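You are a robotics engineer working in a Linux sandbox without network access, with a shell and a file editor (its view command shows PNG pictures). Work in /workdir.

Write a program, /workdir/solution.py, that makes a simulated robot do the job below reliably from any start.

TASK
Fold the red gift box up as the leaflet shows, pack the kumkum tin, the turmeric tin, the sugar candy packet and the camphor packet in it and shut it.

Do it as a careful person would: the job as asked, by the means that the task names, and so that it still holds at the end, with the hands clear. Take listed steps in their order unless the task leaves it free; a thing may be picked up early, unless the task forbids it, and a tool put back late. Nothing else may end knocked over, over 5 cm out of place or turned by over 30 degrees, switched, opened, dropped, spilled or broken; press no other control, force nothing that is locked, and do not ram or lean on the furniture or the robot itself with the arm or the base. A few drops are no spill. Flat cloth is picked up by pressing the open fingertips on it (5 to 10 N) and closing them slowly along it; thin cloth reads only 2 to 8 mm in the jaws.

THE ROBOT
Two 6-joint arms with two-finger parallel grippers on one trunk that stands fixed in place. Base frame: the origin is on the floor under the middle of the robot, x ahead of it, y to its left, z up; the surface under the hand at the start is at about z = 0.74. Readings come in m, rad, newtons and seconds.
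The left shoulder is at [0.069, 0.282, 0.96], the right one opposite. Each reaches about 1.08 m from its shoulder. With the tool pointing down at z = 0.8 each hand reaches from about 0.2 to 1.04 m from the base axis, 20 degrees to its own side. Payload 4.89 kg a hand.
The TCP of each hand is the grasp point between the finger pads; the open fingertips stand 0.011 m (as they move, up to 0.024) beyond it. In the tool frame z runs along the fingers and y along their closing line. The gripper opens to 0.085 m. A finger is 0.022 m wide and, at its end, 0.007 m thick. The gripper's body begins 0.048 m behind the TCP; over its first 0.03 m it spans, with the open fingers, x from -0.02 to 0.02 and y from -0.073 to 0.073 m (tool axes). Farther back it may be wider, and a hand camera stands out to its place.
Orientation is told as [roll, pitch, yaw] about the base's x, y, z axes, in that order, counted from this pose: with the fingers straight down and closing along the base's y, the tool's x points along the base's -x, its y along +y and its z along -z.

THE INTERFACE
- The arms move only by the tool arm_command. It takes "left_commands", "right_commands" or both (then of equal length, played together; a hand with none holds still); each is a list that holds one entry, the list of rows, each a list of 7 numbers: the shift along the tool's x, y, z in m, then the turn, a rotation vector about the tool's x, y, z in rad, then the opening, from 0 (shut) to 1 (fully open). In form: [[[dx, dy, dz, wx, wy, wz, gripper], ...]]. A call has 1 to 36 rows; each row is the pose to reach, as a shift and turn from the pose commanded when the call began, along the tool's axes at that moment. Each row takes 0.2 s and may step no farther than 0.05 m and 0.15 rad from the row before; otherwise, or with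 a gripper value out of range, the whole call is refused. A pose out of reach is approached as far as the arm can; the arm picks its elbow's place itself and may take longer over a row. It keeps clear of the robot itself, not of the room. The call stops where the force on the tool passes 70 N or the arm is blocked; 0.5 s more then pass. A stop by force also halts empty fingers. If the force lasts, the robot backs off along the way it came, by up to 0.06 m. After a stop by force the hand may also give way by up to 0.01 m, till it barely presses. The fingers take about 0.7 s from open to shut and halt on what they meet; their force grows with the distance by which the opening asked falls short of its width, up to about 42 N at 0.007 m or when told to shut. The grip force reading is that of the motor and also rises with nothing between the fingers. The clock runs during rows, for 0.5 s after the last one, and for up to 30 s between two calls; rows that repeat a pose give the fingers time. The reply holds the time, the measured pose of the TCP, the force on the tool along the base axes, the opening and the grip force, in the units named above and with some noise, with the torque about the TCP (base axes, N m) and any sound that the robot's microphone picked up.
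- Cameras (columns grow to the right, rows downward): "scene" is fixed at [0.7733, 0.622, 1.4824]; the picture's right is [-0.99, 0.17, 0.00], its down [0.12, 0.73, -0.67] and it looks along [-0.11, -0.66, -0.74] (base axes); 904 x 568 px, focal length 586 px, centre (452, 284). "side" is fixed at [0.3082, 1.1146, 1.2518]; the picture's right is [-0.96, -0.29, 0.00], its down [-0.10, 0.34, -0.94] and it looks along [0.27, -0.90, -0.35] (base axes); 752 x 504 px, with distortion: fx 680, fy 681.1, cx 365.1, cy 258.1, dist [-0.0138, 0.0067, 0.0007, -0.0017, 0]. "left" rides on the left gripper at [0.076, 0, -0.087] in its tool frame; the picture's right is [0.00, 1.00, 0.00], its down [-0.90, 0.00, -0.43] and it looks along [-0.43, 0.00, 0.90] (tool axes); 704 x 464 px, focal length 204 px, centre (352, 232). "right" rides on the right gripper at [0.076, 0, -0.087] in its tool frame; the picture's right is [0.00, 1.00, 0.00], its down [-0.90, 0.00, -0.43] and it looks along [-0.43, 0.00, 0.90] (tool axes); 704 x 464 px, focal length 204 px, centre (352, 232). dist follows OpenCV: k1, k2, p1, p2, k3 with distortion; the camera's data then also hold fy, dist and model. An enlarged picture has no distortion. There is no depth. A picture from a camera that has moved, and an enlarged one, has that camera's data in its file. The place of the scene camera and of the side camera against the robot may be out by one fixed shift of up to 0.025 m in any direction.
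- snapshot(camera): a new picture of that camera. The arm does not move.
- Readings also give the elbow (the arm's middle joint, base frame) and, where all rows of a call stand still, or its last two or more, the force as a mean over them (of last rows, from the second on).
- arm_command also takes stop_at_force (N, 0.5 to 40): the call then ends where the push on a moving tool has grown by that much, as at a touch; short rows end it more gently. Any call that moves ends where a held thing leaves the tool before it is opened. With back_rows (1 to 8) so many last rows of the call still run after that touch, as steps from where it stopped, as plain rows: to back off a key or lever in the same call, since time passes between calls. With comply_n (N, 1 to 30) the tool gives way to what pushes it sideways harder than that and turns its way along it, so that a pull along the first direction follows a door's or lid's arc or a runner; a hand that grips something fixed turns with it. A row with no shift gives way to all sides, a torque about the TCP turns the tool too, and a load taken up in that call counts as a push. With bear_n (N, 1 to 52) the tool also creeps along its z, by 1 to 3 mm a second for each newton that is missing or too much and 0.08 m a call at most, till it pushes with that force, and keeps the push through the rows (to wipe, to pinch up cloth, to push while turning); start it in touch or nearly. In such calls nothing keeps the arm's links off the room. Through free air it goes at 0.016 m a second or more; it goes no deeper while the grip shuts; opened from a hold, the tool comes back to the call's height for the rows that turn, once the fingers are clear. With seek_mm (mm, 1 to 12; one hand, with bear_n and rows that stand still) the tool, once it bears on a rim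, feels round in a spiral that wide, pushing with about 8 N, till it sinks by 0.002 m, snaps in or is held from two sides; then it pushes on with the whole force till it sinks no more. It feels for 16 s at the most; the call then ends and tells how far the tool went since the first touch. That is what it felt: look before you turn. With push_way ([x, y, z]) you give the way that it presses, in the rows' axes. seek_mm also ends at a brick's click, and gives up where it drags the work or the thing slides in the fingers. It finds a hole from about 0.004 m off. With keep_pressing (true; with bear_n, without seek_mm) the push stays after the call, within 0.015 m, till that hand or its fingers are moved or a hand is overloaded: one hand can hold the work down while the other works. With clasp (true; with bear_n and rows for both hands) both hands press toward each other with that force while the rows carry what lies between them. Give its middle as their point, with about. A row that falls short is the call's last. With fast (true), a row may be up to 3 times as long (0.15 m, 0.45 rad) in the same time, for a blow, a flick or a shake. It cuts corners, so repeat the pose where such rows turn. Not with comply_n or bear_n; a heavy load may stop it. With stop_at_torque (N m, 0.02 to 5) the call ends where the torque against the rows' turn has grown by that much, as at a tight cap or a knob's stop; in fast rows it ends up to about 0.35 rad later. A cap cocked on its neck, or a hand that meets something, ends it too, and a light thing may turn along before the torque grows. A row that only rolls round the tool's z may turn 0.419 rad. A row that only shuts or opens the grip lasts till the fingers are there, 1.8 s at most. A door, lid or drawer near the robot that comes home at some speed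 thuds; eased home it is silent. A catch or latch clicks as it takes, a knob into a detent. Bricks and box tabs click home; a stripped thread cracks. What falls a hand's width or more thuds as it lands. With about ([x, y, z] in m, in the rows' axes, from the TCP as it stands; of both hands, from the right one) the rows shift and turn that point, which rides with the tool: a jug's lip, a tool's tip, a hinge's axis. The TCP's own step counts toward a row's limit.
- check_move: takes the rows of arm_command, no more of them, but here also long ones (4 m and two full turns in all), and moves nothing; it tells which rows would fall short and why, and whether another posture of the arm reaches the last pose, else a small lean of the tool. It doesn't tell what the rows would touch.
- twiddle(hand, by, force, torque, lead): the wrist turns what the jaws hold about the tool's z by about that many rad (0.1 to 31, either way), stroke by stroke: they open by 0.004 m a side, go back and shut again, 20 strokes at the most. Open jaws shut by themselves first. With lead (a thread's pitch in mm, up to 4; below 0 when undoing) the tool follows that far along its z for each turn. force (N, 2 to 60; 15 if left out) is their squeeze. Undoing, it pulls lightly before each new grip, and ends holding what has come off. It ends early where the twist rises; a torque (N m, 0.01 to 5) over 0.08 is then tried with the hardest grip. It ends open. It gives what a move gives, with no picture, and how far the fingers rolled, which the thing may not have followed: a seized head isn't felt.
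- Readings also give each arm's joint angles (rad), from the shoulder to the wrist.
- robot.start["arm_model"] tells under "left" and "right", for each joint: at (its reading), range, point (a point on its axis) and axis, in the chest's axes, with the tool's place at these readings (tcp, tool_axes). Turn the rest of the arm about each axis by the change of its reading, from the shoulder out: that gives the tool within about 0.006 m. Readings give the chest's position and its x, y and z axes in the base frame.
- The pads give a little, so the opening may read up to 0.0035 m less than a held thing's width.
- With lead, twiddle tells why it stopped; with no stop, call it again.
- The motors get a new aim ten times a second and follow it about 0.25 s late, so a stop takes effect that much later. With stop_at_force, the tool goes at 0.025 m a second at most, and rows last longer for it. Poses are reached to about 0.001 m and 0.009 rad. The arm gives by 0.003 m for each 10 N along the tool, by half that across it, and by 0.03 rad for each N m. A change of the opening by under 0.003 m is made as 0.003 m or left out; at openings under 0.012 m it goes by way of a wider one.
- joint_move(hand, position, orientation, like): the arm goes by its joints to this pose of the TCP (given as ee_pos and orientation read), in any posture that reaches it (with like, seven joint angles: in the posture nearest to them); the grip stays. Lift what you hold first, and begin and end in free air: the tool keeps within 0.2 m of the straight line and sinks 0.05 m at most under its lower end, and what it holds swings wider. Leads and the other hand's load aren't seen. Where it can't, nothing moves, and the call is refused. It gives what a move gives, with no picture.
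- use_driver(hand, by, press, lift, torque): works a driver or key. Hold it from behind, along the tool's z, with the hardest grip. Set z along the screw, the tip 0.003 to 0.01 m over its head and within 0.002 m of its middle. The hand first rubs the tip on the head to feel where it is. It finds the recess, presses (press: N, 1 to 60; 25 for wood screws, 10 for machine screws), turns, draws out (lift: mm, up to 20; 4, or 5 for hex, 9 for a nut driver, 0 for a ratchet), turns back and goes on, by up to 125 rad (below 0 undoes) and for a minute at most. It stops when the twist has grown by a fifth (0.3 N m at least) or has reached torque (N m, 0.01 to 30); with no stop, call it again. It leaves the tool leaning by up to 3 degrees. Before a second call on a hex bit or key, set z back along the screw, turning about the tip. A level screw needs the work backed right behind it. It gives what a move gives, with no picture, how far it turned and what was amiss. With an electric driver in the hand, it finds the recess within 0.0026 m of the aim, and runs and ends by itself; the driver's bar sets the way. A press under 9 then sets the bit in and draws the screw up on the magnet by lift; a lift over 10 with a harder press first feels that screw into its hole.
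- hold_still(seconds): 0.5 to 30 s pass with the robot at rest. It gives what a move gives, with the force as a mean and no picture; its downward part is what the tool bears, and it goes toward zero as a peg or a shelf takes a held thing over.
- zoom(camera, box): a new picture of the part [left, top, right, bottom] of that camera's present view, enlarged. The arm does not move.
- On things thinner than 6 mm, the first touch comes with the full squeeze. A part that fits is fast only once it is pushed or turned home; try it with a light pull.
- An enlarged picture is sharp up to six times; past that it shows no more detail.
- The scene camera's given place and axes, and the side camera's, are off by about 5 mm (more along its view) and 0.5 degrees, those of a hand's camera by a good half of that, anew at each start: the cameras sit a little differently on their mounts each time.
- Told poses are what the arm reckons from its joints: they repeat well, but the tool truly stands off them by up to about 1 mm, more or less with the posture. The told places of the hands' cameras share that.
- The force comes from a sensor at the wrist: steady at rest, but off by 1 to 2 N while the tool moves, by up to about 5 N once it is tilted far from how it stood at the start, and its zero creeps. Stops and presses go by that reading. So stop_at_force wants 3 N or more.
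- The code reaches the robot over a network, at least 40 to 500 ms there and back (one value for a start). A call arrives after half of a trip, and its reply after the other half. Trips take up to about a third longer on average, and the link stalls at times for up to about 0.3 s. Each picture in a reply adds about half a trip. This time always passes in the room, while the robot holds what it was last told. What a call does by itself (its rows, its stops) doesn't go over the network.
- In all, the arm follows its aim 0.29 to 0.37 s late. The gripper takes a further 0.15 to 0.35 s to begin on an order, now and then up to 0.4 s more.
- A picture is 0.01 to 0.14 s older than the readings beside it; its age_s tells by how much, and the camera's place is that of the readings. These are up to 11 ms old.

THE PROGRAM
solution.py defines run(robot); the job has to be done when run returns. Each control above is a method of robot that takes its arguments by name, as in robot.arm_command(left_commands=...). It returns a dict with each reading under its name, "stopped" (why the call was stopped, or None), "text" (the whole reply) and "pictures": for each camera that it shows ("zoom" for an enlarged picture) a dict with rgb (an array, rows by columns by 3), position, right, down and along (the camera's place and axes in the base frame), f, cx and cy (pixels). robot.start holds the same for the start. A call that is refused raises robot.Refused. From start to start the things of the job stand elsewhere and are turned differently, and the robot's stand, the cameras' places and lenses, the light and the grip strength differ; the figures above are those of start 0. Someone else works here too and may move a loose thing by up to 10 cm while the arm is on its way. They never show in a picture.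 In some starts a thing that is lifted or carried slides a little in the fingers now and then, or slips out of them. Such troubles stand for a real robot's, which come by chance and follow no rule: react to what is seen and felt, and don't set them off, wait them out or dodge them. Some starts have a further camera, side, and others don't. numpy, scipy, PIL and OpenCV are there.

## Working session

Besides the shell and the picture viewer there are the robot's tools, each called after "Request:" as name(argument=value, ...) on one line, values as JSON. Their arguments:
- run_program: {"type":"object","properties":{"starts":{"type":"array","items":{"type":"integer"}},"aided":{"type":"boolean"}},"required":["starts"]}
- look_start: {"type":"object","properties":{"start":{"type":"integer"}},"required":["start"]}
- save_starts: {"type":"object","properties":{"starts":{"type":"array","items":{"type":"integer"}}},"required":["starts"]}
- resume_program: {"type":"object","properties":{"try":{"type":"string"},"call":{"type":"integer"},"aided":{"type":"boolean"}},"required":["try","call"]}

Start 0 reads:
time_s: 0.0
left_ee_pos: [0.6384, 0.3217, 1.0004]
left_orientation: [0.0, 0.0, -0.002]
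left_force: [0.0, 0.0, 0.0]
left_ft_torque: [0.0, 0.0, 0.0]
left_grip_width: 0.0853
left_gripper_force: 0.1
left_joint angles: [-0.061, 0.241, 0.0, 1.667, 1.909, 1.571, -0.063]
left_elbow: [0.1621, 0.4188, 1.3728]
right_ee_pos: [0.6308, -0.251, 0.9793]
right_orientation: [0.0, -0.001, 0.0]
right_force: [0.0, 0.0, 0.0]
right_ft_torque: [0.0, 0.0, 0.0]
right_grip_width: 0.0853
right_gripper_force: 0.1
right_joint angles: [0.061, 0.278, 0.0, 1.679, 1.958, 1.571, 0.059]
right_elbow: [0.1762, -0.4061, 1.3689]
chest position: [-0.0001, -0.0, 0.9602]
chest axes: [[1.0, 0.0, 0.0], [0.0, 1.0, 0.0], [0.0, 0.0, 1.0]]
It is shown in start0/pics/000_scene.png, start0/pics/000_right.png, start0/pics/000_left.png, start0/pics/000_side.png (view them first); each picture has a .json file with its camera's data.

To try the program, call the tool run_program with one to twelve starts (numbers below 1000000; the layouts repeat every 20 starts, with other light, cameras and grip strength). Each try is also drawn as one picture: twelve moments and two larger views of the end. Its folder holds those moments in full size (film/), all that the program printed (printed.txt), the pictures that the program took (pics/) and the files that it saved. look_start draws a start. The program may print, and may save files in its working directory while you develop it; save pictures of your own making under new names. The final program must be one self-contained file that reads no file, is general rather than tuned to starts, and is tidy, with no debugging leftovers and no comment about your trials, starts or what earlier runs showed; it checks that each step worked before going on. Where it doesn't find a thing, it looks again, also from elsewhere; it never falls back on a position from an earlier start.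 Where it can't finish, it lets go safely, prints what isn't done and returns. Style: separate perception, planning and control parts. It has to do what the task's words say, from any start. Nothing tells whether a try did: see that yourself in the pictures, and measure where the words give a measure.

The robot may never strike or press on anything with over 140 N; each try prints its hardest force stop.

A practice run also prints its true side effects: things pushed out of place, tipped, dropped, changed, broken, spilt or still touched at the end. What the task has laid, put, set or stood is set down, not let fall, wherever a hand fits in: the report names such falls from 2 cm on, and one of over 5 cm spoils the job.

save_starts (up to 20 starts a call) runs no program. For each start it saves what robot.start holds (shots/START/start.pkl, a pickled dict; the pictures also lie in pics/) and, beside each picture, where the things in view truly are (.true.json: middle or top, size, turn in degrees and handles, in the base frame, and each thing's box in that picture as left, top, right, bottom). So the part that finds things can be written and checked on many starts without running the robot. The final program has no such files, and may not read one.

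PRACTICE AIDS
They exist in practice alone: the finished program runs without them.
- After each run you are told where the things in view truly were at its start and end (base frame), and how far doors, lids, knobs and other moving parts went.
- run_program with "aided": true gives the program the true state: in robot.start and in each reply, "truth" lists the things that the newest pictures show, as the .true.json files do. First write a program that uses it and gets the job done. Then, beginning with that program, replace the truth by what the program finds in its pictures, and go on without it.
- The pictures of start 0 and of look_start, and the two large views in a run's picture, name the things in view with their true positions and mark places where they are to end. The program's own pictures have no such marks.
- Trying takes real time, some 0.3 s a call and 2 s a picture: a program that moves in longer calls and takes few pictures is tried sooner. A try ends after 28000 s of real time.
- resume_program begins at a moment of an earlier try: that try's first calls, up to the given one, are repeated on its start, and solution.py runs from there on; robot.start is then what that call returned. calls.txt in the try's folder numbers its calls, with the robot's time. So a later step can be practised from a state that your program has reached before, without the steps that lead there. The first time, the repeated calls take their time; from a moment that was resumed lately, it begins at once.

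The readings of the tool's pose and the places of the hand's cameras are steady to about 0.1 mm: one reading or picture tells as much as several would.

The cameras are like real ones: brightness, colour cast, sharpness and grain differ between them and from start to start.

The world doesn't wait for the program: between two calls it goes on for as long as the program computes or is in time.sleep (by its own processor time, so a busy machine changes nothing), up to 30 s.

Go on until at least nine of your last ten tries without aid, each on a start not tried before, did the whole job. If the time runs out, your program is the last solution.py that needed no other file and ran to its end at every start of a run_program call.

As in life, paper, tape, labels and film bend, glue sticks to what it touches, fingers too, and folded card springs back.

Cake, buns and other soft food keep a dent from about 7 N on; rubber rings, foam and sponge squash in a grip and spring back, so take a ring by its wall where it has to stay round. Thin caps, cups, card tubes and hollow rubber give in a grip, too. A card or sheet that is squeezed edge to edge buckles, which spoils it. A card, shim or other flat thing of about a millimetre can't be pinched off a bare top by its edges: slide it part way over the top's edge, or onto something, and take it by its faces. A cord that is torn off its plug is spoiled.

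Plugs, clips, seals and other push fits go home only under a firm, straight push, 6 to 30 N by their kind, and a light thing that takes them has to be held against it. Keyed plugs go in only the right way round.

```bash
cd /workdir; ls -laR . | head -50; cat start0/pics/*.json; nproc; free -g; python3 -c "import numpy, scipy, cv2, PIL; print(numpy.__version__, scipy.__version__, cv2.__version__, PIL.__version__)"; pip list 2>/dev/null
```

```text
.:
total 16
drwxr-xr-x  4 agent agent 4096 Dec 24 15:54 .
drwxr-xr-x 22 root  root  4096 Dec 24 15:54 ..
drwxr-xr-x  2 agent agent 4096 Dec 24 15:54 pics
drwxr-xr-x  3 agent agent 4096 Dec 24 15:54 start0

./pics:
total 8
drwxr-xr-x 2 agent agent 4096 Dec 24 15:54 .
drwxr-xr-x 4 agent agent 4096 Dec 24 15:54 ..

./start0:
total 12
drwxr-xr-x 3 agent agent 4096 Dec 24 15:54 .
drwxr-xr-x 4 agent agent 4096 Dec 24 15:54 ..
drwxr-xr-x 2 agent agent 4096 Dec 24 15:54 pics

./start0/pics:
total 2124
drwxr-xr-x 2 agent agent   4096 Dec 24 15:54 .
drwxr-xr-x 3 agent agent   4096 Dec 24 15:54 ..
-rw-r--r-- 1 agent agent    192 Jan  1  1970 000_left.json
-rw-r--r-- 1 agent agent 454585 Jan  1  1970 000_left.png
-rw-r--r-- 1 agent agent    194 Jan  1  1970 000_right.json
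-rw-r--r-- 1 agent agent 409162 Jan  1  1970 000_right.png
-rw-r--r-- 1 agent agent    196 Jan  1  1970 000_scene.json
-rw-r--r-- 1 agent agent 769229 Jan  1  1970 000_scene.png
-rw-r--r-- 1 agent agent    277 Jan  1  1970 000_side.json
-rw-r--r-- 1 agent agent 514572 Jan  1  1970 000_side.png
{"position": [0.5621, 0.3221, 1.0868], "right": [0.0017, 1.0, 0.0008], "down": [0.9036, -0.0019, 0.4285], "along": [0.4285, 0.0, -0.9036], "f": 204.5, "cx": 352.0, "cy": 232.0, "age_s": 0.025}{"position": [0.5543, -0.2518, 1.0659], "right": [-0.0009, 1.0, 0.0008], "down": [0.903, 0.0005, 0.4295], "along": [0.4295, 0.0011, -0.903], "f": 204.5, "cx": 352.0, "cy": 232.0, "age_s": 0.044}{"position": [0.7733, 0.622, 1.4824], "right": [-0.9863, 0.1651, 0.0], "down": [0.1229, 0.734, -0.6679], "along": [-0.1103, -0.6588, -0.7442], "f": 586.5, "cx": 452.0, "cy": 284.0, "age_s": 0.063}{"position": [0.3082, 1.1146, 1.2518], "right": [-0.9577, -0.2877, 0.0], "down": [-0.1008, 0.3357, -0.9366], "along": [0.2695, -0.897, -0.3505], "f": 680.0, "cx": 365.1, "cy": 258.1, "fy": 681.1, "dist": [-0.0138, 0.0067, 0.0007, -0.0017, 0], "model": "radial", "age_s": 0.086}2
               total        used        free      shared  buff/cache   available
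Mem:               3           0           3           0           0           3
Swap:              0           0           0
2.3.5 1.16.1 4.12.0 12.3.0
```

View /workdir/start0/pics/000_scene.png

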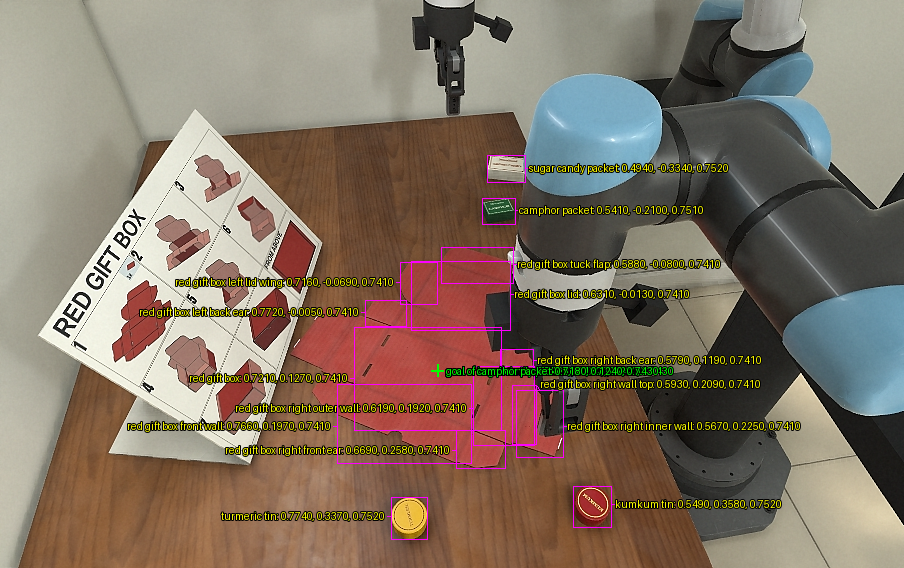

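View /workdir/start0/pics/000_right.png

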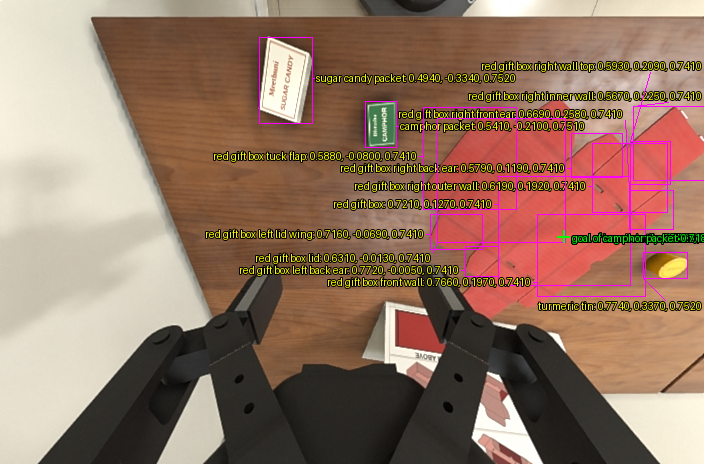

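View /workdir/start0/pics/000_left.png

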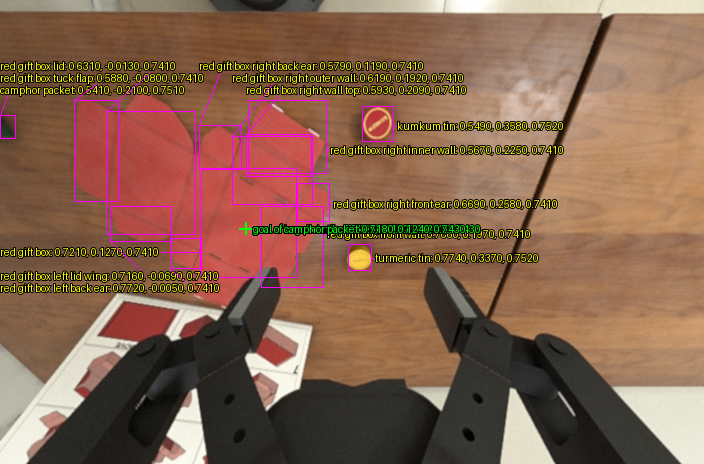

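View /workdir/start0/pics/000_side.png

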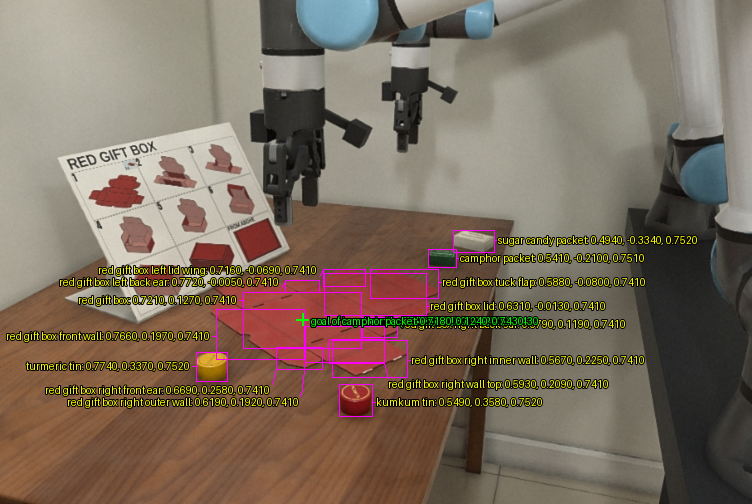

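Request:
save_starts(starts=[0,1,2,3,4,5,6,7,8,9,10,11,12,13,14,15,16,17,18,19])

```text
shots/0: start.pkl, pics/000_scene.true.json, pics/000_right.true.json, pics/000_left.true.json, pics/000_side.true.json
shots/1: start.pkl, pics/000_scene.true.json, pics/000_right.true.json, pics/000_left.true.json, pics/000_side.true.json
shots/2: start.pkl, pics/000_scene.true.json, pics/000_right.true.json, pics/000_left.true.json, pics/000_side.true.json
shots/3: start.pkl, pics/000_scene.true.json, pics/000_right.true.json, pics/000_left.true.json, pics/000_side.true.json
shots/4: start.pkl, pics/000_scene.true.json, pics/000_right.true.json, pics/000_left.true.json, pics/000_side.true.json
shots/5: start.pkl, pics/000_scene.true.json, pics/000_right.true.json, pics/000_left.true.json, pics/000_side.true.json
shots/6: start.pkl, pics/000_scene.true.json, pics/000_right.true.json, pics/000_left.true.json, pics/000_side.true.json
shots/7: start.pkl, pics/000_scene.true.json, pics/000_right.true.json, pics/000_left.true.json, pics/000_side.true.json
shots/8: start.pkl, pics/000_scene.true.json, pics/000_right.true.json, pics/000_left.true.json, pics/000_side.true.json
shots/9: start.pkl, pics/000_scene.true.json, pics/000_right.true.json, pics/000_left.true.json, pics/000_side.true.json
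shots/10: start.pkl, pics/000_scene.true.json, pics/000_right.true.json, pics/000_left.true.json, pics/000_side.true.json
shots/11: start.pkl, pics/000_scene.true.json, pics/000_right.true.json, pics/000_left.true.json, pics/000_side.true.json
shots/12: start.pkl, pics/000_scene.true.json, pics/000_right.true.json, pics/000_left.true.json, pics/000_side.true.json
shots/13: start.pkl, pics/000_scene.true.json, pics/000_right.true.json, pics/000_left.true.json, pics/000_side.true.json
shots/14: start.pkl, pics/000_scene.true.json, pics/000_right.true.json, pics/000_left.true.json, pics/000_side.true.json
shots/15: start.pkl, pics/000_scene.true.json, pics/000_right.true.json, pics/000_left.true.json, pics/000_side.true.json
shots/16: start.pkl, pics/000_scene.true.json, pics/000_right.true.json, pics/000_left.true.json, pics/000_side.true.json
shots/17: start.pkl, pics/000_scene.true.json, pics/000_right.true.json, pics/000_left.true.json, pics/000_side.true.json
shots/18: start.pkl, pics/000_scene.true.json, pics/000_right.true.json, pics/000_left.true.json, pics/000_side.true.json
shots/19: start.pkl, pics/000_scene.true.json, pics/000_right.true.json, pics/000_left.true.json, pics/000_side.true.json
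```

```bash
cd /workdir; ls -la shots/0 shots/0/pics; cat shots/0/pics/000_scene.true.json; echo; python3 -c "
import pickle
d=pickle.load(open('shots/0/start.pkl','rb'))
for k,v in d.items():
    if k=='pictures':
        for c,p in v.items(): print(c,{a:(b if a!='rgb' else b.shape) for a,b in p.items()})
    else: print(k,v)
"
```

```text
shots/0:
total 4548
drwxr-xr-x  3 agent agent    4096 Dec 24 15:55 .
drwxr-xr-x 22 agent agent    4096 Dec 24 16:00 ..
drwxr-xr-x  2 agent agent    4096 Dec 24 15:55 pics
-rw-r--r--  1 agent agent 4642509 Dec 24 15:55 start.pkl

shots/0/pics:
total 2108
drwxr-xr-x 2 agent agent   4096 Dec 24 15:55 .
drwxr-xr-x 3 agent agent   4096 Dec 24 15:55 ..
-rw-r--r-- 1 agent agent    192 Jan  1  1970 000_left.json
-rw-r--r-- 1 agent agent 445452 Jan  1  1970 000_left.png
-rw-r--r-- 1 agent agent   3361 Jan  1  1970 000_left.true.json
-rw-r--r-- 1 agent agent    194 Jan  1  1970 000_right.json
-rw-r--r-- 1 agent agent 392978 Jan  1  1970 000_right.png
-rw-r--r-- 1 agent agent   3364 Jan  1  1970 000_right.true.json
-rw-r--r-- 1 agent agent    196 Jan  1  1970 000_scene.json
-rw-r--r-- 1 agent agent 769894 Jan  1  1970 000_scene.png
-rw-r--r-- 1 agent agent   3394 Jan  1  1970 000_scene.true.json
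-rw-r--r-- 1 agent agent    277 Jan  1  1970 000_side.json
-rw-r--r-- 1 agent agent 504962 Jan  1  1970 000_side.png
-rw-r--r-- 1 agent agent   3394 Jan  1  1970 000_side.true.json
{"time_s": 0.0, "things": [{"name": "red gift box", "centre": [0.721, 0.127, 0.741], "size": [0.186, 0.113, 0.003], "yaw": 147.0, "tilt": 0, "foot_top_z": [0.74, 0.743], "box": [354, 327, 501, 430]}, {"name": "kumkum tin", "centre": [0.549, 0.358, 0.752], "size": [0.043, 0.042, 0.024], "yaw": -55.0, "tilt": 0, "foot_top_z": [0.74, 0.764], "box": [573, 486, 611, 527]}, {"name": "red gift box inside", "top": [0.718, 0.124, 0.743], "size": [0.142, 0.086], "yaw": 147.0}, {"name": "turmeric tin", "centre": [0.774, 0.337, 0.752], "size": [0.043, 0.042, 0.024], "yaw": -82.0, "tilt": 0, "foot_top_z": [0.74, 0.764], "box": [391, 497, 427, 539]}, {"name": "sugar candy packet", "centre": [0.494, -0.334, 0.752], "size": [0.075, 0.048, 0.024], "yaw": 161.0, "tilt": 0, "foot_top_z": [0.74, 0.764], "box": [487, 155, 525, 182]}, {"name": "camphor packet", "centre": [0.541, -0.21, 0.751], "size": [0.052, 0.038, 0.022], "yaw": -175.0, "tilt": 0, "foot_top_z": [0.74, 0.762], "box": [482, 198, 515, 224]}, {"name": "red gift box right front ear", "centre": [0.669, 0.258, 0.741], "handles": [[0.65, 0.266, 0.741]], "moves": "turns", "axis": [0.54, 0.84, 0.0], "pivot": [0.691, 0.247, 0.741], "now": -0.0, "shut_open": [90.0, 0.0], "box": [456, 430, 505, 468]}, {"name": "red gift box right inner wall", "centre": [0.567, 0.225, 0.741], "handles": [[0.551, 0.236, 0.741]], "moves": "turns", "axis": [0.54, 0.84, 0.0], "pivot": [0.59, 0.211, 0.741], "now": 0.0, "shut_open": [90.0, 0.0], "box": [516, 390, 563, 457]}, {"name": "red gift box right wall top", "centre": [0.593, 0.209, 0.741], "moves": "turns", "axis": [0.54, 0.84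, 0.0], "pivot": [0.596, 0.207, 0.741], "now": 0.0, "shut_open": [90.0, 0.0], "box": [512, 385, 536, 444]}, {"name": "red gift box right outer wall", "centre": [0.619, 0.192, 0.741], "moves": "turns", "axis": [0.54, 0.84, 0.0], "pivot": [0.642, 0.177, 0.741], "now": -0.0, "shut_open": [90.0, 0.0], "box": [473, 366, 534, 445]}, {"name": "red gift box tuck flap", "centre": [0.588, -0.08, 0.741], "handles": [[0.58, -0.093, 0.741]], "moves": "turns", "axis": [-0.84, 0.54, 0.0], "pivot": [0.601, -0.059, 0.741], "now": -0.0, "shut_open": [90.0, 0.0], "box": [441, 247, 513, 283]}, {"name": "red gift box left lid wing", "centre": [0.716, -0.069, 0.741], "handles": [[0.725, -0.089, 0.741]], "moves": "turns", "axis": [-0.54, -0.84, 0.0], "pivot": [0.701, -0.056, 0.741], "now": 0.0, "shut_open": [90.0, 0.0], "box": [400, 262, 437, 304]}, {"name": "red gift box front wall", "centre": [0.766, 0.197, 0.741], "moves": "turns", "axis": [0.84, -0.54, 0.0], "pivot": [0.751, 0.174, 0.741], "now": 0.0, "shut_open": [90.0, 0.0], "box": [337, 384, 471, 463]}, {"name": "red gift box right back ear", "centre": [0.579, 0.119, 0.741], "handles": [[0.565, 0.133, 0.741]], "moves": "turns", "axis": [0.54, 0.84, 0.0], "pivot": [0.599, 0.104, 0.741], "now": 0.0, "shut_open": [90.0, 0.0], "box": [500, 349, 533, 375]}, {"name": "red gift box lid", "centre": [0.631, -0.013, 0.741], "moves": "turns", "axis": [-0.84, 0.54, 0.0], "pivot": [0.66, 0.033, 0.741], "now": -0.0, "shut_open": [90.0, 0.0], "box": [411, 261, 510, 330]}, {"name": "red gift box left back ear", "centre": [0.772, -0.005, 0.741], "handles": [[0.791, -0.012, 0.741]], "moves": "turns", "axis": [-0.54, -0.84, 0.0], "pivot": [0.75, 0.007, 0.741], "now": 0.0, "shut_open": [90.0, 0.0], "box": [365, 300, 406, 326]}]}
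stopped None
text time_s: 0.0
left_ee_pos: [0.6384, 0.3217, 1.0004]
left_orientation: [0.0, 0.0, -0.002]
left_force: [0.0, 0.0, 0.0]
left_ft_torque: [0.0, 0.0, 0.0]
left_grip_width: 0.0853
left_gripper_force: 0.1
left_joint angles: [-0.061, 0.241, 0.0, 1.667, 1.909, 1.571, -0.063]
left_elbow: [0.1621, 0.4188, 1.3728]
right_ee_pos: [0.6308, -0.251, 0.9793]
right_orientation: [0.0, -0.001, 0.0]
right_force: [0.0, 0.0, 0.0]
right_ft_torque: [0.0, 0.0, 0.0]
right_grip_width: 0.0853
right_gripper_force: 0.1
right_joint angles: [0.061, 0.278, 0.0, 1.679, 1.958, 1.571, 0.059]
right_elbow: [0.1762, -0.4061, 1.3689]
chest position: [-0.0001, -0.0, 0.9602]
chest axes: [[1.0, 0.0, 0.0], [0.0, 1.0, 0.0], [0.0, 0.0, 1.0]]
time_s 0.0
left_ee_pos [0.6384, 0.3217, 1.0004]
left_orientation [0.0, 0.0, -0.002]
left_force [0.0, 0.0, 0.0]
left_ft_torque [0.0, 0.0, 0.0]
left_grip_width 0.0853
left_gripper_force 0.1
left_joint angles [-0.061, 0.241, 0.0, 1.667, 1.909, 1.571, -0.063]
left_elbow [0.1621, 0.4188, 1.3728]
right_ee_pos [0.6308, -0.251, 0.9793]
right_orientation [0.0, -0.001, 0.0]
right_force [0.0, 0.0, 0.0]
right_ft_torque [0.0, 0.0, 0.0]
right_grip_width 0.0853
right_gripper_force 0.1
right_joint angles [0.061, 0.278, 0.0, 1.679, 1.958, 1.571, 0.059]
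right_elbow [0.1762, -0.4061, 1.3689]
chest position [-0.0001, -0.0, 0.9602]
chest axes [[1.0, 0.0, 0.0], [0.0, 1.0, 0.0], [0.0, 0.0, 1.0]]
scene {'position': array([0.7733, 0.622 , 1.4824]), 'right': array([-0.9863,  0.1651,  0.    ]), 'down': array([ 0.1229,  0.734 , -0.6679]), 'along': array([-0.1103, -0.6588, -0.7442]), 'f': 586.5, 'cx': 452.0, 'cy': 284.0, 'age_s': 0.063, 'rgb': (568, 904, 3)}
right {'position': array([ 0.5543, -0.2518,  1.0659]), 'right': array([-9.e-04,  1.e+00,  8.e-04]), 'down': array([9.030e-01, 5.000e-04, 4.295e-01]), 'along': array([ 0.4295,  0.0011, -0.903 ]), 'f': 204.5, 'cx': 352.0, 'cy': 232.0, 'age_s': 0.044, 'rgb': (464, 704, 3)}
left {'position': array([0.5621, 0.3221, 1.0868]), 'right': array([1.7e-03, 1.0e+00, 8.0e-04]), 'down': array([ 0.9036, -0.0019,  0.4285]), 'along': array([ 0.4285,  0.    , -0.9036]), 'f': 204.5, 'cx': 352.0, 'cy': 232.0, 'age_s': 0.025, 'rgb': (464, 704, 3)}
side {'position': array([0.3082, 1.1146, 1.2518]), 'right': array([-0.9577, -0.2877,  0.    ]), 'down': array([-0.1008,  0.3357, -0.9366]), 'along': array([ 0.2695, -0.897 , -0.3505]), 'f': 680.0, 'cx': 365.1, 'cy': 258.1, 'fy': 681.1, 'dist': array([-0.0138,  0.0067,  0.0007, -0.0017,  0.    ]), 'model': 'radial', 'age_s': 0.086, 'rgb': (504, 752, 3)}
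arm_model {'left': {'at': [-0.06196, 0.24155, 0.0, 1.66766, 1.90904, 1.57115, -0.06336], 'range': [[-2.96706, 2.96706], [-1.65806, 1.95477], [0.0, 0.0], [0.03491, 2.86234], [-1.15192, 4.76475], [-2.96706, 2.96706], [-3.05433, 3.05433]], 'point': [[0.06, 0.42, 0.0], [0.0685, 0.2823, 0.0], [0.0685, 0.2823, 0.0], [0.1619, 0.4193, 0.4127], [0.531, 0.4422, 0.2825], [0.5388, 0.3154, 0.2825], [0.6386, 0.3216, 0.1825]], 'axis': [[0.0, 0.0, -1.0], [-0.0619, 0.9981, 0.0], [0.0, 0.0, 0.0], [-0.0619, 0.9981, 0.0], [0.0619, -0.9981, 0.0], [0.9981, 0.0619, -0.0001], [0.0002, -0.0003, 1.0]], 'slides': [False, False, False, False, False, False, False], 'tcp': [0.6386, 0.3217, 0.0405], 'tool_axes': [[-1.0, 0.0015, 0.0002], [0.0015, 1.0, 0.0003], [-0.0002, 0.0003, -1.0]]}, 'right': {'at': [0.06074, 0.27751, 0.0, 1.67901, 1.95774, 1.5708, 0.06004], 'range': [[-2.96706, 2.96706], [-1.65806, 1.95477], [0.0, 0.0], [0.03491, 2.86234], [-1.15192, 4.76475], [-2.96706, 2.96706], [-3.05433, 3.05433]], 'point': [[0.06, -0.42, 0.0], [0.0516, -0.2823, 0.0], [0.0516, -0.2823, 0.0], [0.1758, -0.4059, 0.4087], [0.5383, -0.3839, 0.2612], [0.5306, -0.2571, 0.2612], [0.6305, -0.251, 0.1614]], 'axis': [[0.0, 0.0, 1.0], [-0.0608, 0.9982, 0.0], [0.0, 0.0, 0.0], [-0.0608, 0.9982, 0.0], [0.0608, -0.9982, 0.0], [-0.9982, -0.0608, -0.0011], [0.0011, 0.0001, -1.0]], 'slides': [False, False, False, False, False, False, False], 'tcp': [0.6307, -0.251, 0.0193], 'tool_axes': [[-1.0, -0.0007, -0.0011], [-0.0007, 1.0, 0.0001], [0.0011, 0.0001, -1.0]]}}
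```

```bash
cd /workdir; mkdir -p tmp; python3 -c "
import pickle,json,glob
import numpy as np
from PIL import Image
ims=[]
for s in range(20):
    d=pickle.load(open(f'shots/{s}/start.pkl','rb'))
    ims.append(d['pictures']['scene']['rgb'])
    th={}
    for f in glob.glob(f'shots/{s}/pics/*.true.json'):
        for t in json.load(open(f))['things']: th[t['name']]=t
    print(s, list(d['pictures']), d['left_ee_pos'], d['right_ee_pos'], np.round(d['pictures']['scene']['position'],2), ims[-1].shape)
    for n in ['red gift box','red gift box inside','kumkum tin','turmeric tin','sugar candy packet','camphor packet']:
        t=th.get(n)
        if t: print('    ',n,t.get('centre',t.get('top')),t['size'],t['yaw'])
    print('    other',[n for n in th if not n.startswith('red gift') and n not in ['kumkum tin','turmeric tin','sugar candy packet','camphor packet']])
for k in range(5):
    W=Image.new('RGB',(904*2,568*2))
    for i in range(4):
        W.paste(Image.fromarray(ims[k*4+i]),((i%2)*904,(i//2)*568))
    W.save(f'tmp/m{k}.png')
"
```

```text
0 ['scene', 'right', 'left', 'side'] [0.6384, 0.3217, 1.0004] [0.6308, -0.251, 0.9793] [0.77 0.62 1.48] (568, 904, 3)
     red gift box [0.721, 0.127, 0.741] [0.186, 0.113, 0.003] 147.0
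     red gift box inside [0.718, 0.124, 0.743] [0.142, 0.086] 147.0
     kumkum tin [0.549, 0.358, 0.752] [0.043, 0.042, 0.024] -55.0
     turmeric tin [0.774, 0.337, 0.752] [0.043, 0.042, 0.024] -82.0
     sugar candy packet [0.494, -0.334, 0.752] [0.075, 0.048, 0.024] 161.0
     camphor packet [0.541, -0.21, 0.751] [0.052, 0.038, 0.022] -175.0
    other []
1 ['scene', 'right', 'left', 'side'] [0.6211, 0.0688, 1.0221] [0.4898, -0.3545, 1.0404] [0.37 0.58 1.37] (568, 904, 3)
     red gift box [0.602, -0.115, 0.741] [0.186, 0.113, 0.003] -29.0
     red gift box inside [0.604, -0.112, 0.743] [0.142, 0.086] -29.0
     kumkum tin [0.464, 0.101, 0.752] [0.043, 0.042, 0.024] 82.0
     turmeric tin [0.549, 0.193, 0.752] [0.043, 0.042, 0.024] -101.0
     sugar candy packet [0.689, -0.398, 0.752] [0.075, 0.048, 0.024] -158.0
     camphor packet [0.511, -0.415, 0.751] [0.052, 0.038, 0.022] 54.0
    other []
2 ['scene', 'right', 'left', 'side'] [0.5818, 0.2033, 1.0809] [0.503, -0.2469, 1.0567] [-0.08  0.75  1.5 ] (568, 904, 3)
     red gift box [0.53, 0.025, 0.741] [0.186, 0.113, 0.003] -107.0
     red gift box inside [0.534, 0.024, 0.743] [0.142, 0.086] -107.0
     kumkum tin [0.506, 0.32, 0.752] [0.043, 0.042, 0.024] -39.0
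     turmeric tin [0.809, 0.155, 0.752] [0.043, 0.042, 0.024] 91.0
     sugar candy packet [0.582, -0.348, 0.752] [0.075, 0.048, 0.024] 104.0
     camphor packet [0.655, -0.213, 0.751] [0.052, 0.038, 0.022] 29.0
    other []
3 ['scene', 'right', 'left', 'side'] [0.5544, 0.2469, 1.0385] [0.5147, -0.2213, 1.0401] [0.98 0.56 1.36] (568, 904, 3)
     red gift box [0.614, 0.017, 0.741] [0.186, 0.113, 0.003] -111.0
     red gift box inside [0.617, 0.015, 0.743] [0.142, 0.086] -111.0
     kumkum tin [0.712, 0.276, 0.752] [0.043, 0.042, 0.024] 1.0
     turmeric tin [0.918, 0.048, 0.752] [0.043, 0.042, 0.024] 50.0
     sugar candy packet [0.563, -0.407, 0.752] [0.075, 0.048, 0.024] -74.0
     camphor packet [0.754, -0.226, 0.751] [0.052, 0.038, 0.022] 100.0
    other []
4 ['scene', 'right', 'left', 'side'] [0.5848, 0.2755, 1.0429] [0.6125, -0.2552, 0.9799] [0.13 0.31 1.62] (568, 904, 3)
     red gift box [0.469, 0.005, 0.741] [0.186, 0.113, 0.003] -150.0
     red gift box inside [0.471, 0.001, 0.743] [0.142, 0.086] -150.0
     kumkum tin [0.441, 0.202, 0.752] [0.043, 0.042, 0.024] 140.0
     turmeric tin [0.637, 0.31, 0.752] [0.043, 0.042, 0.024] -128.0
     sugar candy packet [0.407, -0.306, 0.752] [0.075, 0.048, 0.024] 128.0
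     camphor packet [0.528, -0.343, 0.751] [0.052, 0.038, 0.022] -78.0
    other []
5 ['scene', 'right', 'left', 'side'] [0.6093, 0.2101, 1.0747] [0.6763, -0.3386, 1.063] [0.8  0.46 1.6 ] (568, 904, 3)
     red gift box [0.674, 0.045, 0.741] [0.186, 0.113, 0.003] -173.0
     red gift box inside [0.675, 0.041, 0.743] [0.142, 0.086] -173.0
     kumkum tin [0.708, 0.222, 0.752] [0.043, 0.042, 0.024] -51.0
     turmeric tin [0.556, 0.198, 0.752] [0.043, 0.042, 0.024] -109.0
     sugar candy packet [0.548, -0.395, 0.752] [0.075, 0.048, 0.024] -117.0
     camphor packet [0.63, -0.441, 0.751] [0.052, 0.038, 0.022] -81.0
    other []
6 ['scene', 'right', 'left', 'side'] [0.7066, 0.3263, 1.0181] [0.7013, -0.3524, 1.0457] [1.13 0.31 1.48] (568, 904, 3)
     red gift box [0.587, 0.009, 0.741] [0.186, 0.113, 0.003] -66.0
     red gift box inside [0.59, 0.01, 0.743] [0.142, 0.086] -66.0
     kumkum tin [0.641, 0.237, 0.752] [0.043, 0.042, 0.024] 110.0
     turmeric tin [0.717, 0.255, 0.752] [0.043, 0.042, 0.024] 84.0
     sugar candy packet [0.559, -0.338, 0.752] [0.075, 0.048, 0.024] 21.0
     camphor packet [0.706, -0.316, 0.751] [0.052, 0.038, 0.022] 95.0
    other []
7 ['scene', 'right', 'left', 'side'] [0.5505, 0.1059, 1.0792] [0.5455, -0.3037, 1.0611] [0.78 0.49 1.59] (568, 904, 3)
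     red gift box [0.515, -0.124, 0.741] [0.186, 0.113, 0.003] -135.0
     red gift box inside [0.518, -0.127, 0.743] [0.142, 0.086] -135.0
     kumkum tin [0.736, 0.232, 0.752] [0.043, 0.042, 0.024] 122.0
     turmeric tin [0.658, 0.36, 0.752] [0.043, 0.042, 0.024] 105.0
     sugar candy packet [0.523, -0.383, 0.752] [0.075, 0.048, 0.024] 142.0
     camphor packet [0.624, -0.425, 0.751] [0.052, 0.038, 0.022] 100.0
    other []
8 ['scene', 'right', 'left', 'side'] [0.5156, 0.2184, 1.0448] [0.5413, -0.1464, 1.0775] [0.2  0.93 2.18] (568, 904, 3)
     red gift box [0.673, 0.044, 0.741] [0.186, 0.113, 0.003] -105.0
     red gift box inside [0.677, 0.043, 0.743] [0.142, 0.086] -105.0
     kumkum tin [0.829, 0.307, 0.752] [0.043, 0.042, 0.024] -103.0
     turmeric tin [0.65, 0.378, 0.752] [0.043, 0.042, 0.024] 56.0
     sugar candy packet [0.759, -0.269, 0.752] [0.075, 0.048, 0.024] 164.0
     camphor packet [0.803, -0.172, 0.751] [0.052, 0.038, 0.022] 57.0
    other []
9 ['scene', 'right', 'left', 'side'] [0.557, 0.3143, 0.9954] [0.5172, -0.2158, 1.0701] [ 0.6  -0.44  1.61] (568, 904, 3)
     red gift box [0.628, 0.026, 0.741] [0.186, 0.113, 0.003] 122.0
     red gift box inside [0.625, 0.024, 0.743] [0.142, 0.086] 122.0
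     kumkum tin [0.527, 0.471, 0.752] [0.043, 0.042, 0.024] 159.0
     turmeric tin [0.779, 0.201, 0.752] [0.043, 0.042, 0.024] -133.0
     sugar candy packet [0.461, -0.217, 0.752] [0.075, 0.048, 0.024] 33.0
     camphor packet [0.743, -0.274, 0.751] [0.052, 0.038, 0.022] 173.0
    other []
10 ['scene', 'right', 'left', 'side'] [0.7038, 0.3944, 1.0312] [0.6342, -0.1427, 1.0529] [ 1.04 -0.35  1.55] (568, 904, 3)
     red gift box [0.66, 0.077, 0.741] [0.186, 0.113, 0.003] -152.0
     red gift box inside [0.662, 0.074, 0.743] [0.142, 0.086] -152.0
     kumkum tin [0.749, 0.295, 0.752] [0.043, 0.042, 0.024] -158.0
     turmeric tin [0.639, 0.334, 0.752] [0.043, 0.042, 0.024] 95.0
     sugar candy packet [0.713, -0.246, 0.752] [0.075, 0.048, 0.024] 35.0
     camphor packet [0.584, -0.184, 0.751] [0.052, 0.038, 0.022] -28.0
    other []
11 ['scene', 'right', 'left', 'side'] [0.6404, 0.352, 1.0449] [0.5342, -0.1701, 1.0309] [0.52 0.83 1.42] (568, 904, 3)
     red gift box [0.54, -0.006, 0.741] [0.186, 0.113, 0.003] 135.0
     red gift box inside [0.537, -0.009, 0.743] [0.142, 0.086] 135.0
     kumkum tin [0.467, 0.316, 0.752] [0.043, 0.042, 0.024] -155.0
     turmeric tin [0.551, 0.373, 0.752] [0.043, 0.042, 0.024] 35.0
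     sugar candy packet [0.62, -0.304, 0.752] [0.075, 0.048, 0.024] 62.0
     camphor packet [0.529, -0.323, 0.751] [0.052, 0.038, 0.022] 92.0
    other []
12 ['scene', 'right', 'left', 'side'] [0.6122, 0.2558, 1.0026] [0.5051, -0.2434, 1.0811] [0.88 0.53 1.56] (568, 904, 3)
     red gift box [0.714, 0.033, 0.741] [0.186, 0.113, 0.003] 64.0
     red gift box inside [0.71, 0.035, 0.743] [0.142, 0.086] 64.0
     kumkum tin [0.961, 0.236, 0.752] [0.043, 0.042, 0.024] -112.0
     turmeric tin [0.683, 0.284, 0.752] [0.043, 0.042, 0.024] -8.0
     sugar candy packet [0.879, -0.391, 0.752] [0.075, 0.048, 0.024] -152.0
     camphor packet [0.653, -0.37, 0.751] [0.052, 0.038, 0.022] 19.0
    other []
13 ['scene', 'right', 'left', 'side'] [0.5828, 0.3939, 1.0291] [0.66, -0.1374, 0.9958] [0.89 0.45 1.61] (568, 904, 3)
     red gift box [0.538, 0.118, 0.741] [0.186, 0.113, 0.003] -161.0
     red gift box inside [0.539, 0.114, 0.743] [0.142, 0.086] -161.0
     kumkum tin [0.475, 0.274, 0.752] [0.043, 0.042, 0.024] -17.0
     turmeric tin [0.572, 0.322, 0.752] [0.043, 0.042, 0.024] -70.0
     sugar candy packet [0.722, -0.313, 0.752] [0.075, 0.048, 0.024] 34.0
     camphor packet [0.738, -0.204, 0.751] [0.052, 0.038, 0.022] 64.0
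    other ['gift box leaflet']
14 ['scene', 'right', 'left', 'side'] [0.536, 0.267, 1.0301] [0.663, -0.2628, 1.0484] [0.61 0.61 1.5 ] (568, 904, 3)
     red gift box [0.729, -0.043, 0.741] [0.186, 0.113, 0.003] 20.0
     red gift box inside [0.727, -0.039, 0.743] [0.142, 0.086] 20.0
     kumkum tin [0.661, 0.29, 0.752] [0.043, 0.042, 0.024] 125.0
     turmeric tin [0.777, 0.315, 0.752] [0.043, 0.042, 0.024] 101.0
     sugar candy packet [0.547, -0.241, 0.752] [0.075, 0.048, 0.024] -17.0
     camphor packet [0.788, -0.197, 0.751] [0.052, 0.038, 0.022] 111.0
    other []
15 ['scene', 'right', 'left', 'side'] [0.5164, 0.2174, 1.0392] [0.632, -0.1725, 1.0422] [0.49 0.69 1.35] (568, 904, 3)
     red gift box [0.702, 0.04, 0.741] [0.186, 0.113, 0.003] -54.0
     red gift box inside [0.705, 0.042, 0.743] [0.142, 0.086] -54.0
     kumkum tin [0.559, 0.298, 0.752] [0.043, 0.042, 0.024] -15.0
     turmeric tin [0.781, 0.327, 0.752] [0.043, 0.042, 0.024] -21.0
     sugar candy packet [0.696, -0.355, 0.752] [0.075, 0.048, 0.024] 157.0
     camphor packet [0.543, -0.177, 0.751] [0.052, 0.038, 0.022] 25.0
    other []
16 ['scene', 'right', 'left', 'side'] [0.5365, 0.1629, 1.0431] [0.5865, -0.4337, 1.0129] [ 0.23 -0.48  1.61] (568, 904, 3)
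     red gift box [0.638, -0.075, 0.741] [0.186, 0.113, 0.003] 168.0
     red gift box inside [0.637, -0.079, 0.743] [0.142, 0.086] 168.0
     kumkum tin [0.687, 0.105, 0.752] [0.043, 0.042, 0.024] -157.0
     turmeric tin [0.599, 0.275, 0.752] [0.043, 0.042, 0.024] -129.0
     sugar candy packet [0.737, -0.401, 0.752] [0.075, 0.048, 0.024] 17.0
     camphor packet [0.594, -0.453, 0.751] [0.052, 0.038, 0.022] 104.0
    other []
17 ['scene', 'right', 'left', 'side'] [0.648, 0.0952, 0.9917] [0.5577, -0.3867, 1.025] [ 0.9  -0.54  1.62] (568, 904, 3)
     red gift box [0.513, -0.091, 0.741] [0.186, 0.113, 0.003] -89.0
     red gift box inside [0.517, -0.091, 0.743] [0.142, 0.086] -89.0
     kumkum tin [0.514, 0.182, 0.752] [0.043, 0.042, 0.024] 60.0
     turmeric tin [0.657, 0.099, 0.752] [0.043, 0.042, 0.024] 78.0
     sugar candy packet [0.753, -0.463, 0.752] [0.075, 0.048, 0.024] 159.0
     camphor packet [0.772, -0.252, 0.751] [0.052, 0.038, 0.022] 92.0
    other []
18 ['scene', 'right', 'left', 'side'] [0.6583, 0.1845, 1.012] [0.6695, -0.4477, 0.9945] [0.32 1.16 1.94] (568, 904, 3)
     red gift box [0.545, -0.032, 0.741] [0.186, 0.113, 0.003] -76.0
     red gift box inside [0.549, -0.031, 0.743] [0.142, 0.086] -76.0
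     kumkum tin [0.457, 0.24, 0.752] [0.043, 0.042, 0.024] 39.0
     turmeric tin [0.604, 0.233, 0.752] [0.043, 0.042, 0.024] -176.0
     sugar candy packet [0.589, -0.44, 0.752] [0.075, 0.048, 0.024] -90.0
     camphor packet [0.506, -0.415, 0.751] [0.052, 0.038, 0.022] 2.0
    other []
19 ['scene', 'right', 'left', 'side'] [0.6357, 0.2491, 1.0584] [0.5516, -0.2228, 1.048] [0.22 0.33 1.53] (568, 904, 3)
     red gift box [0.545, -0.045, 0.741] [0.186, 0.113, 0.003] -82.0
     red gift box inside [0.549, -0.044, 0.743] [0.142, 0.086] -82.0
     kumkum tin [0.494, 0.258, 0.752] [0.043, 0.042, 0.024] -173.0
     turmeric tin [0.793, 0.18, 0.752] [0.043, 0.042, 0.024] -133.0
     sugar candy packet [0.529, -0.378, 0.752] [0.075, 0.048, 0.024] -49.0
     camphor packet [0.72, -0.213, 0.751] [0.052, 0.038, 0.022] 140.0
    other []
```

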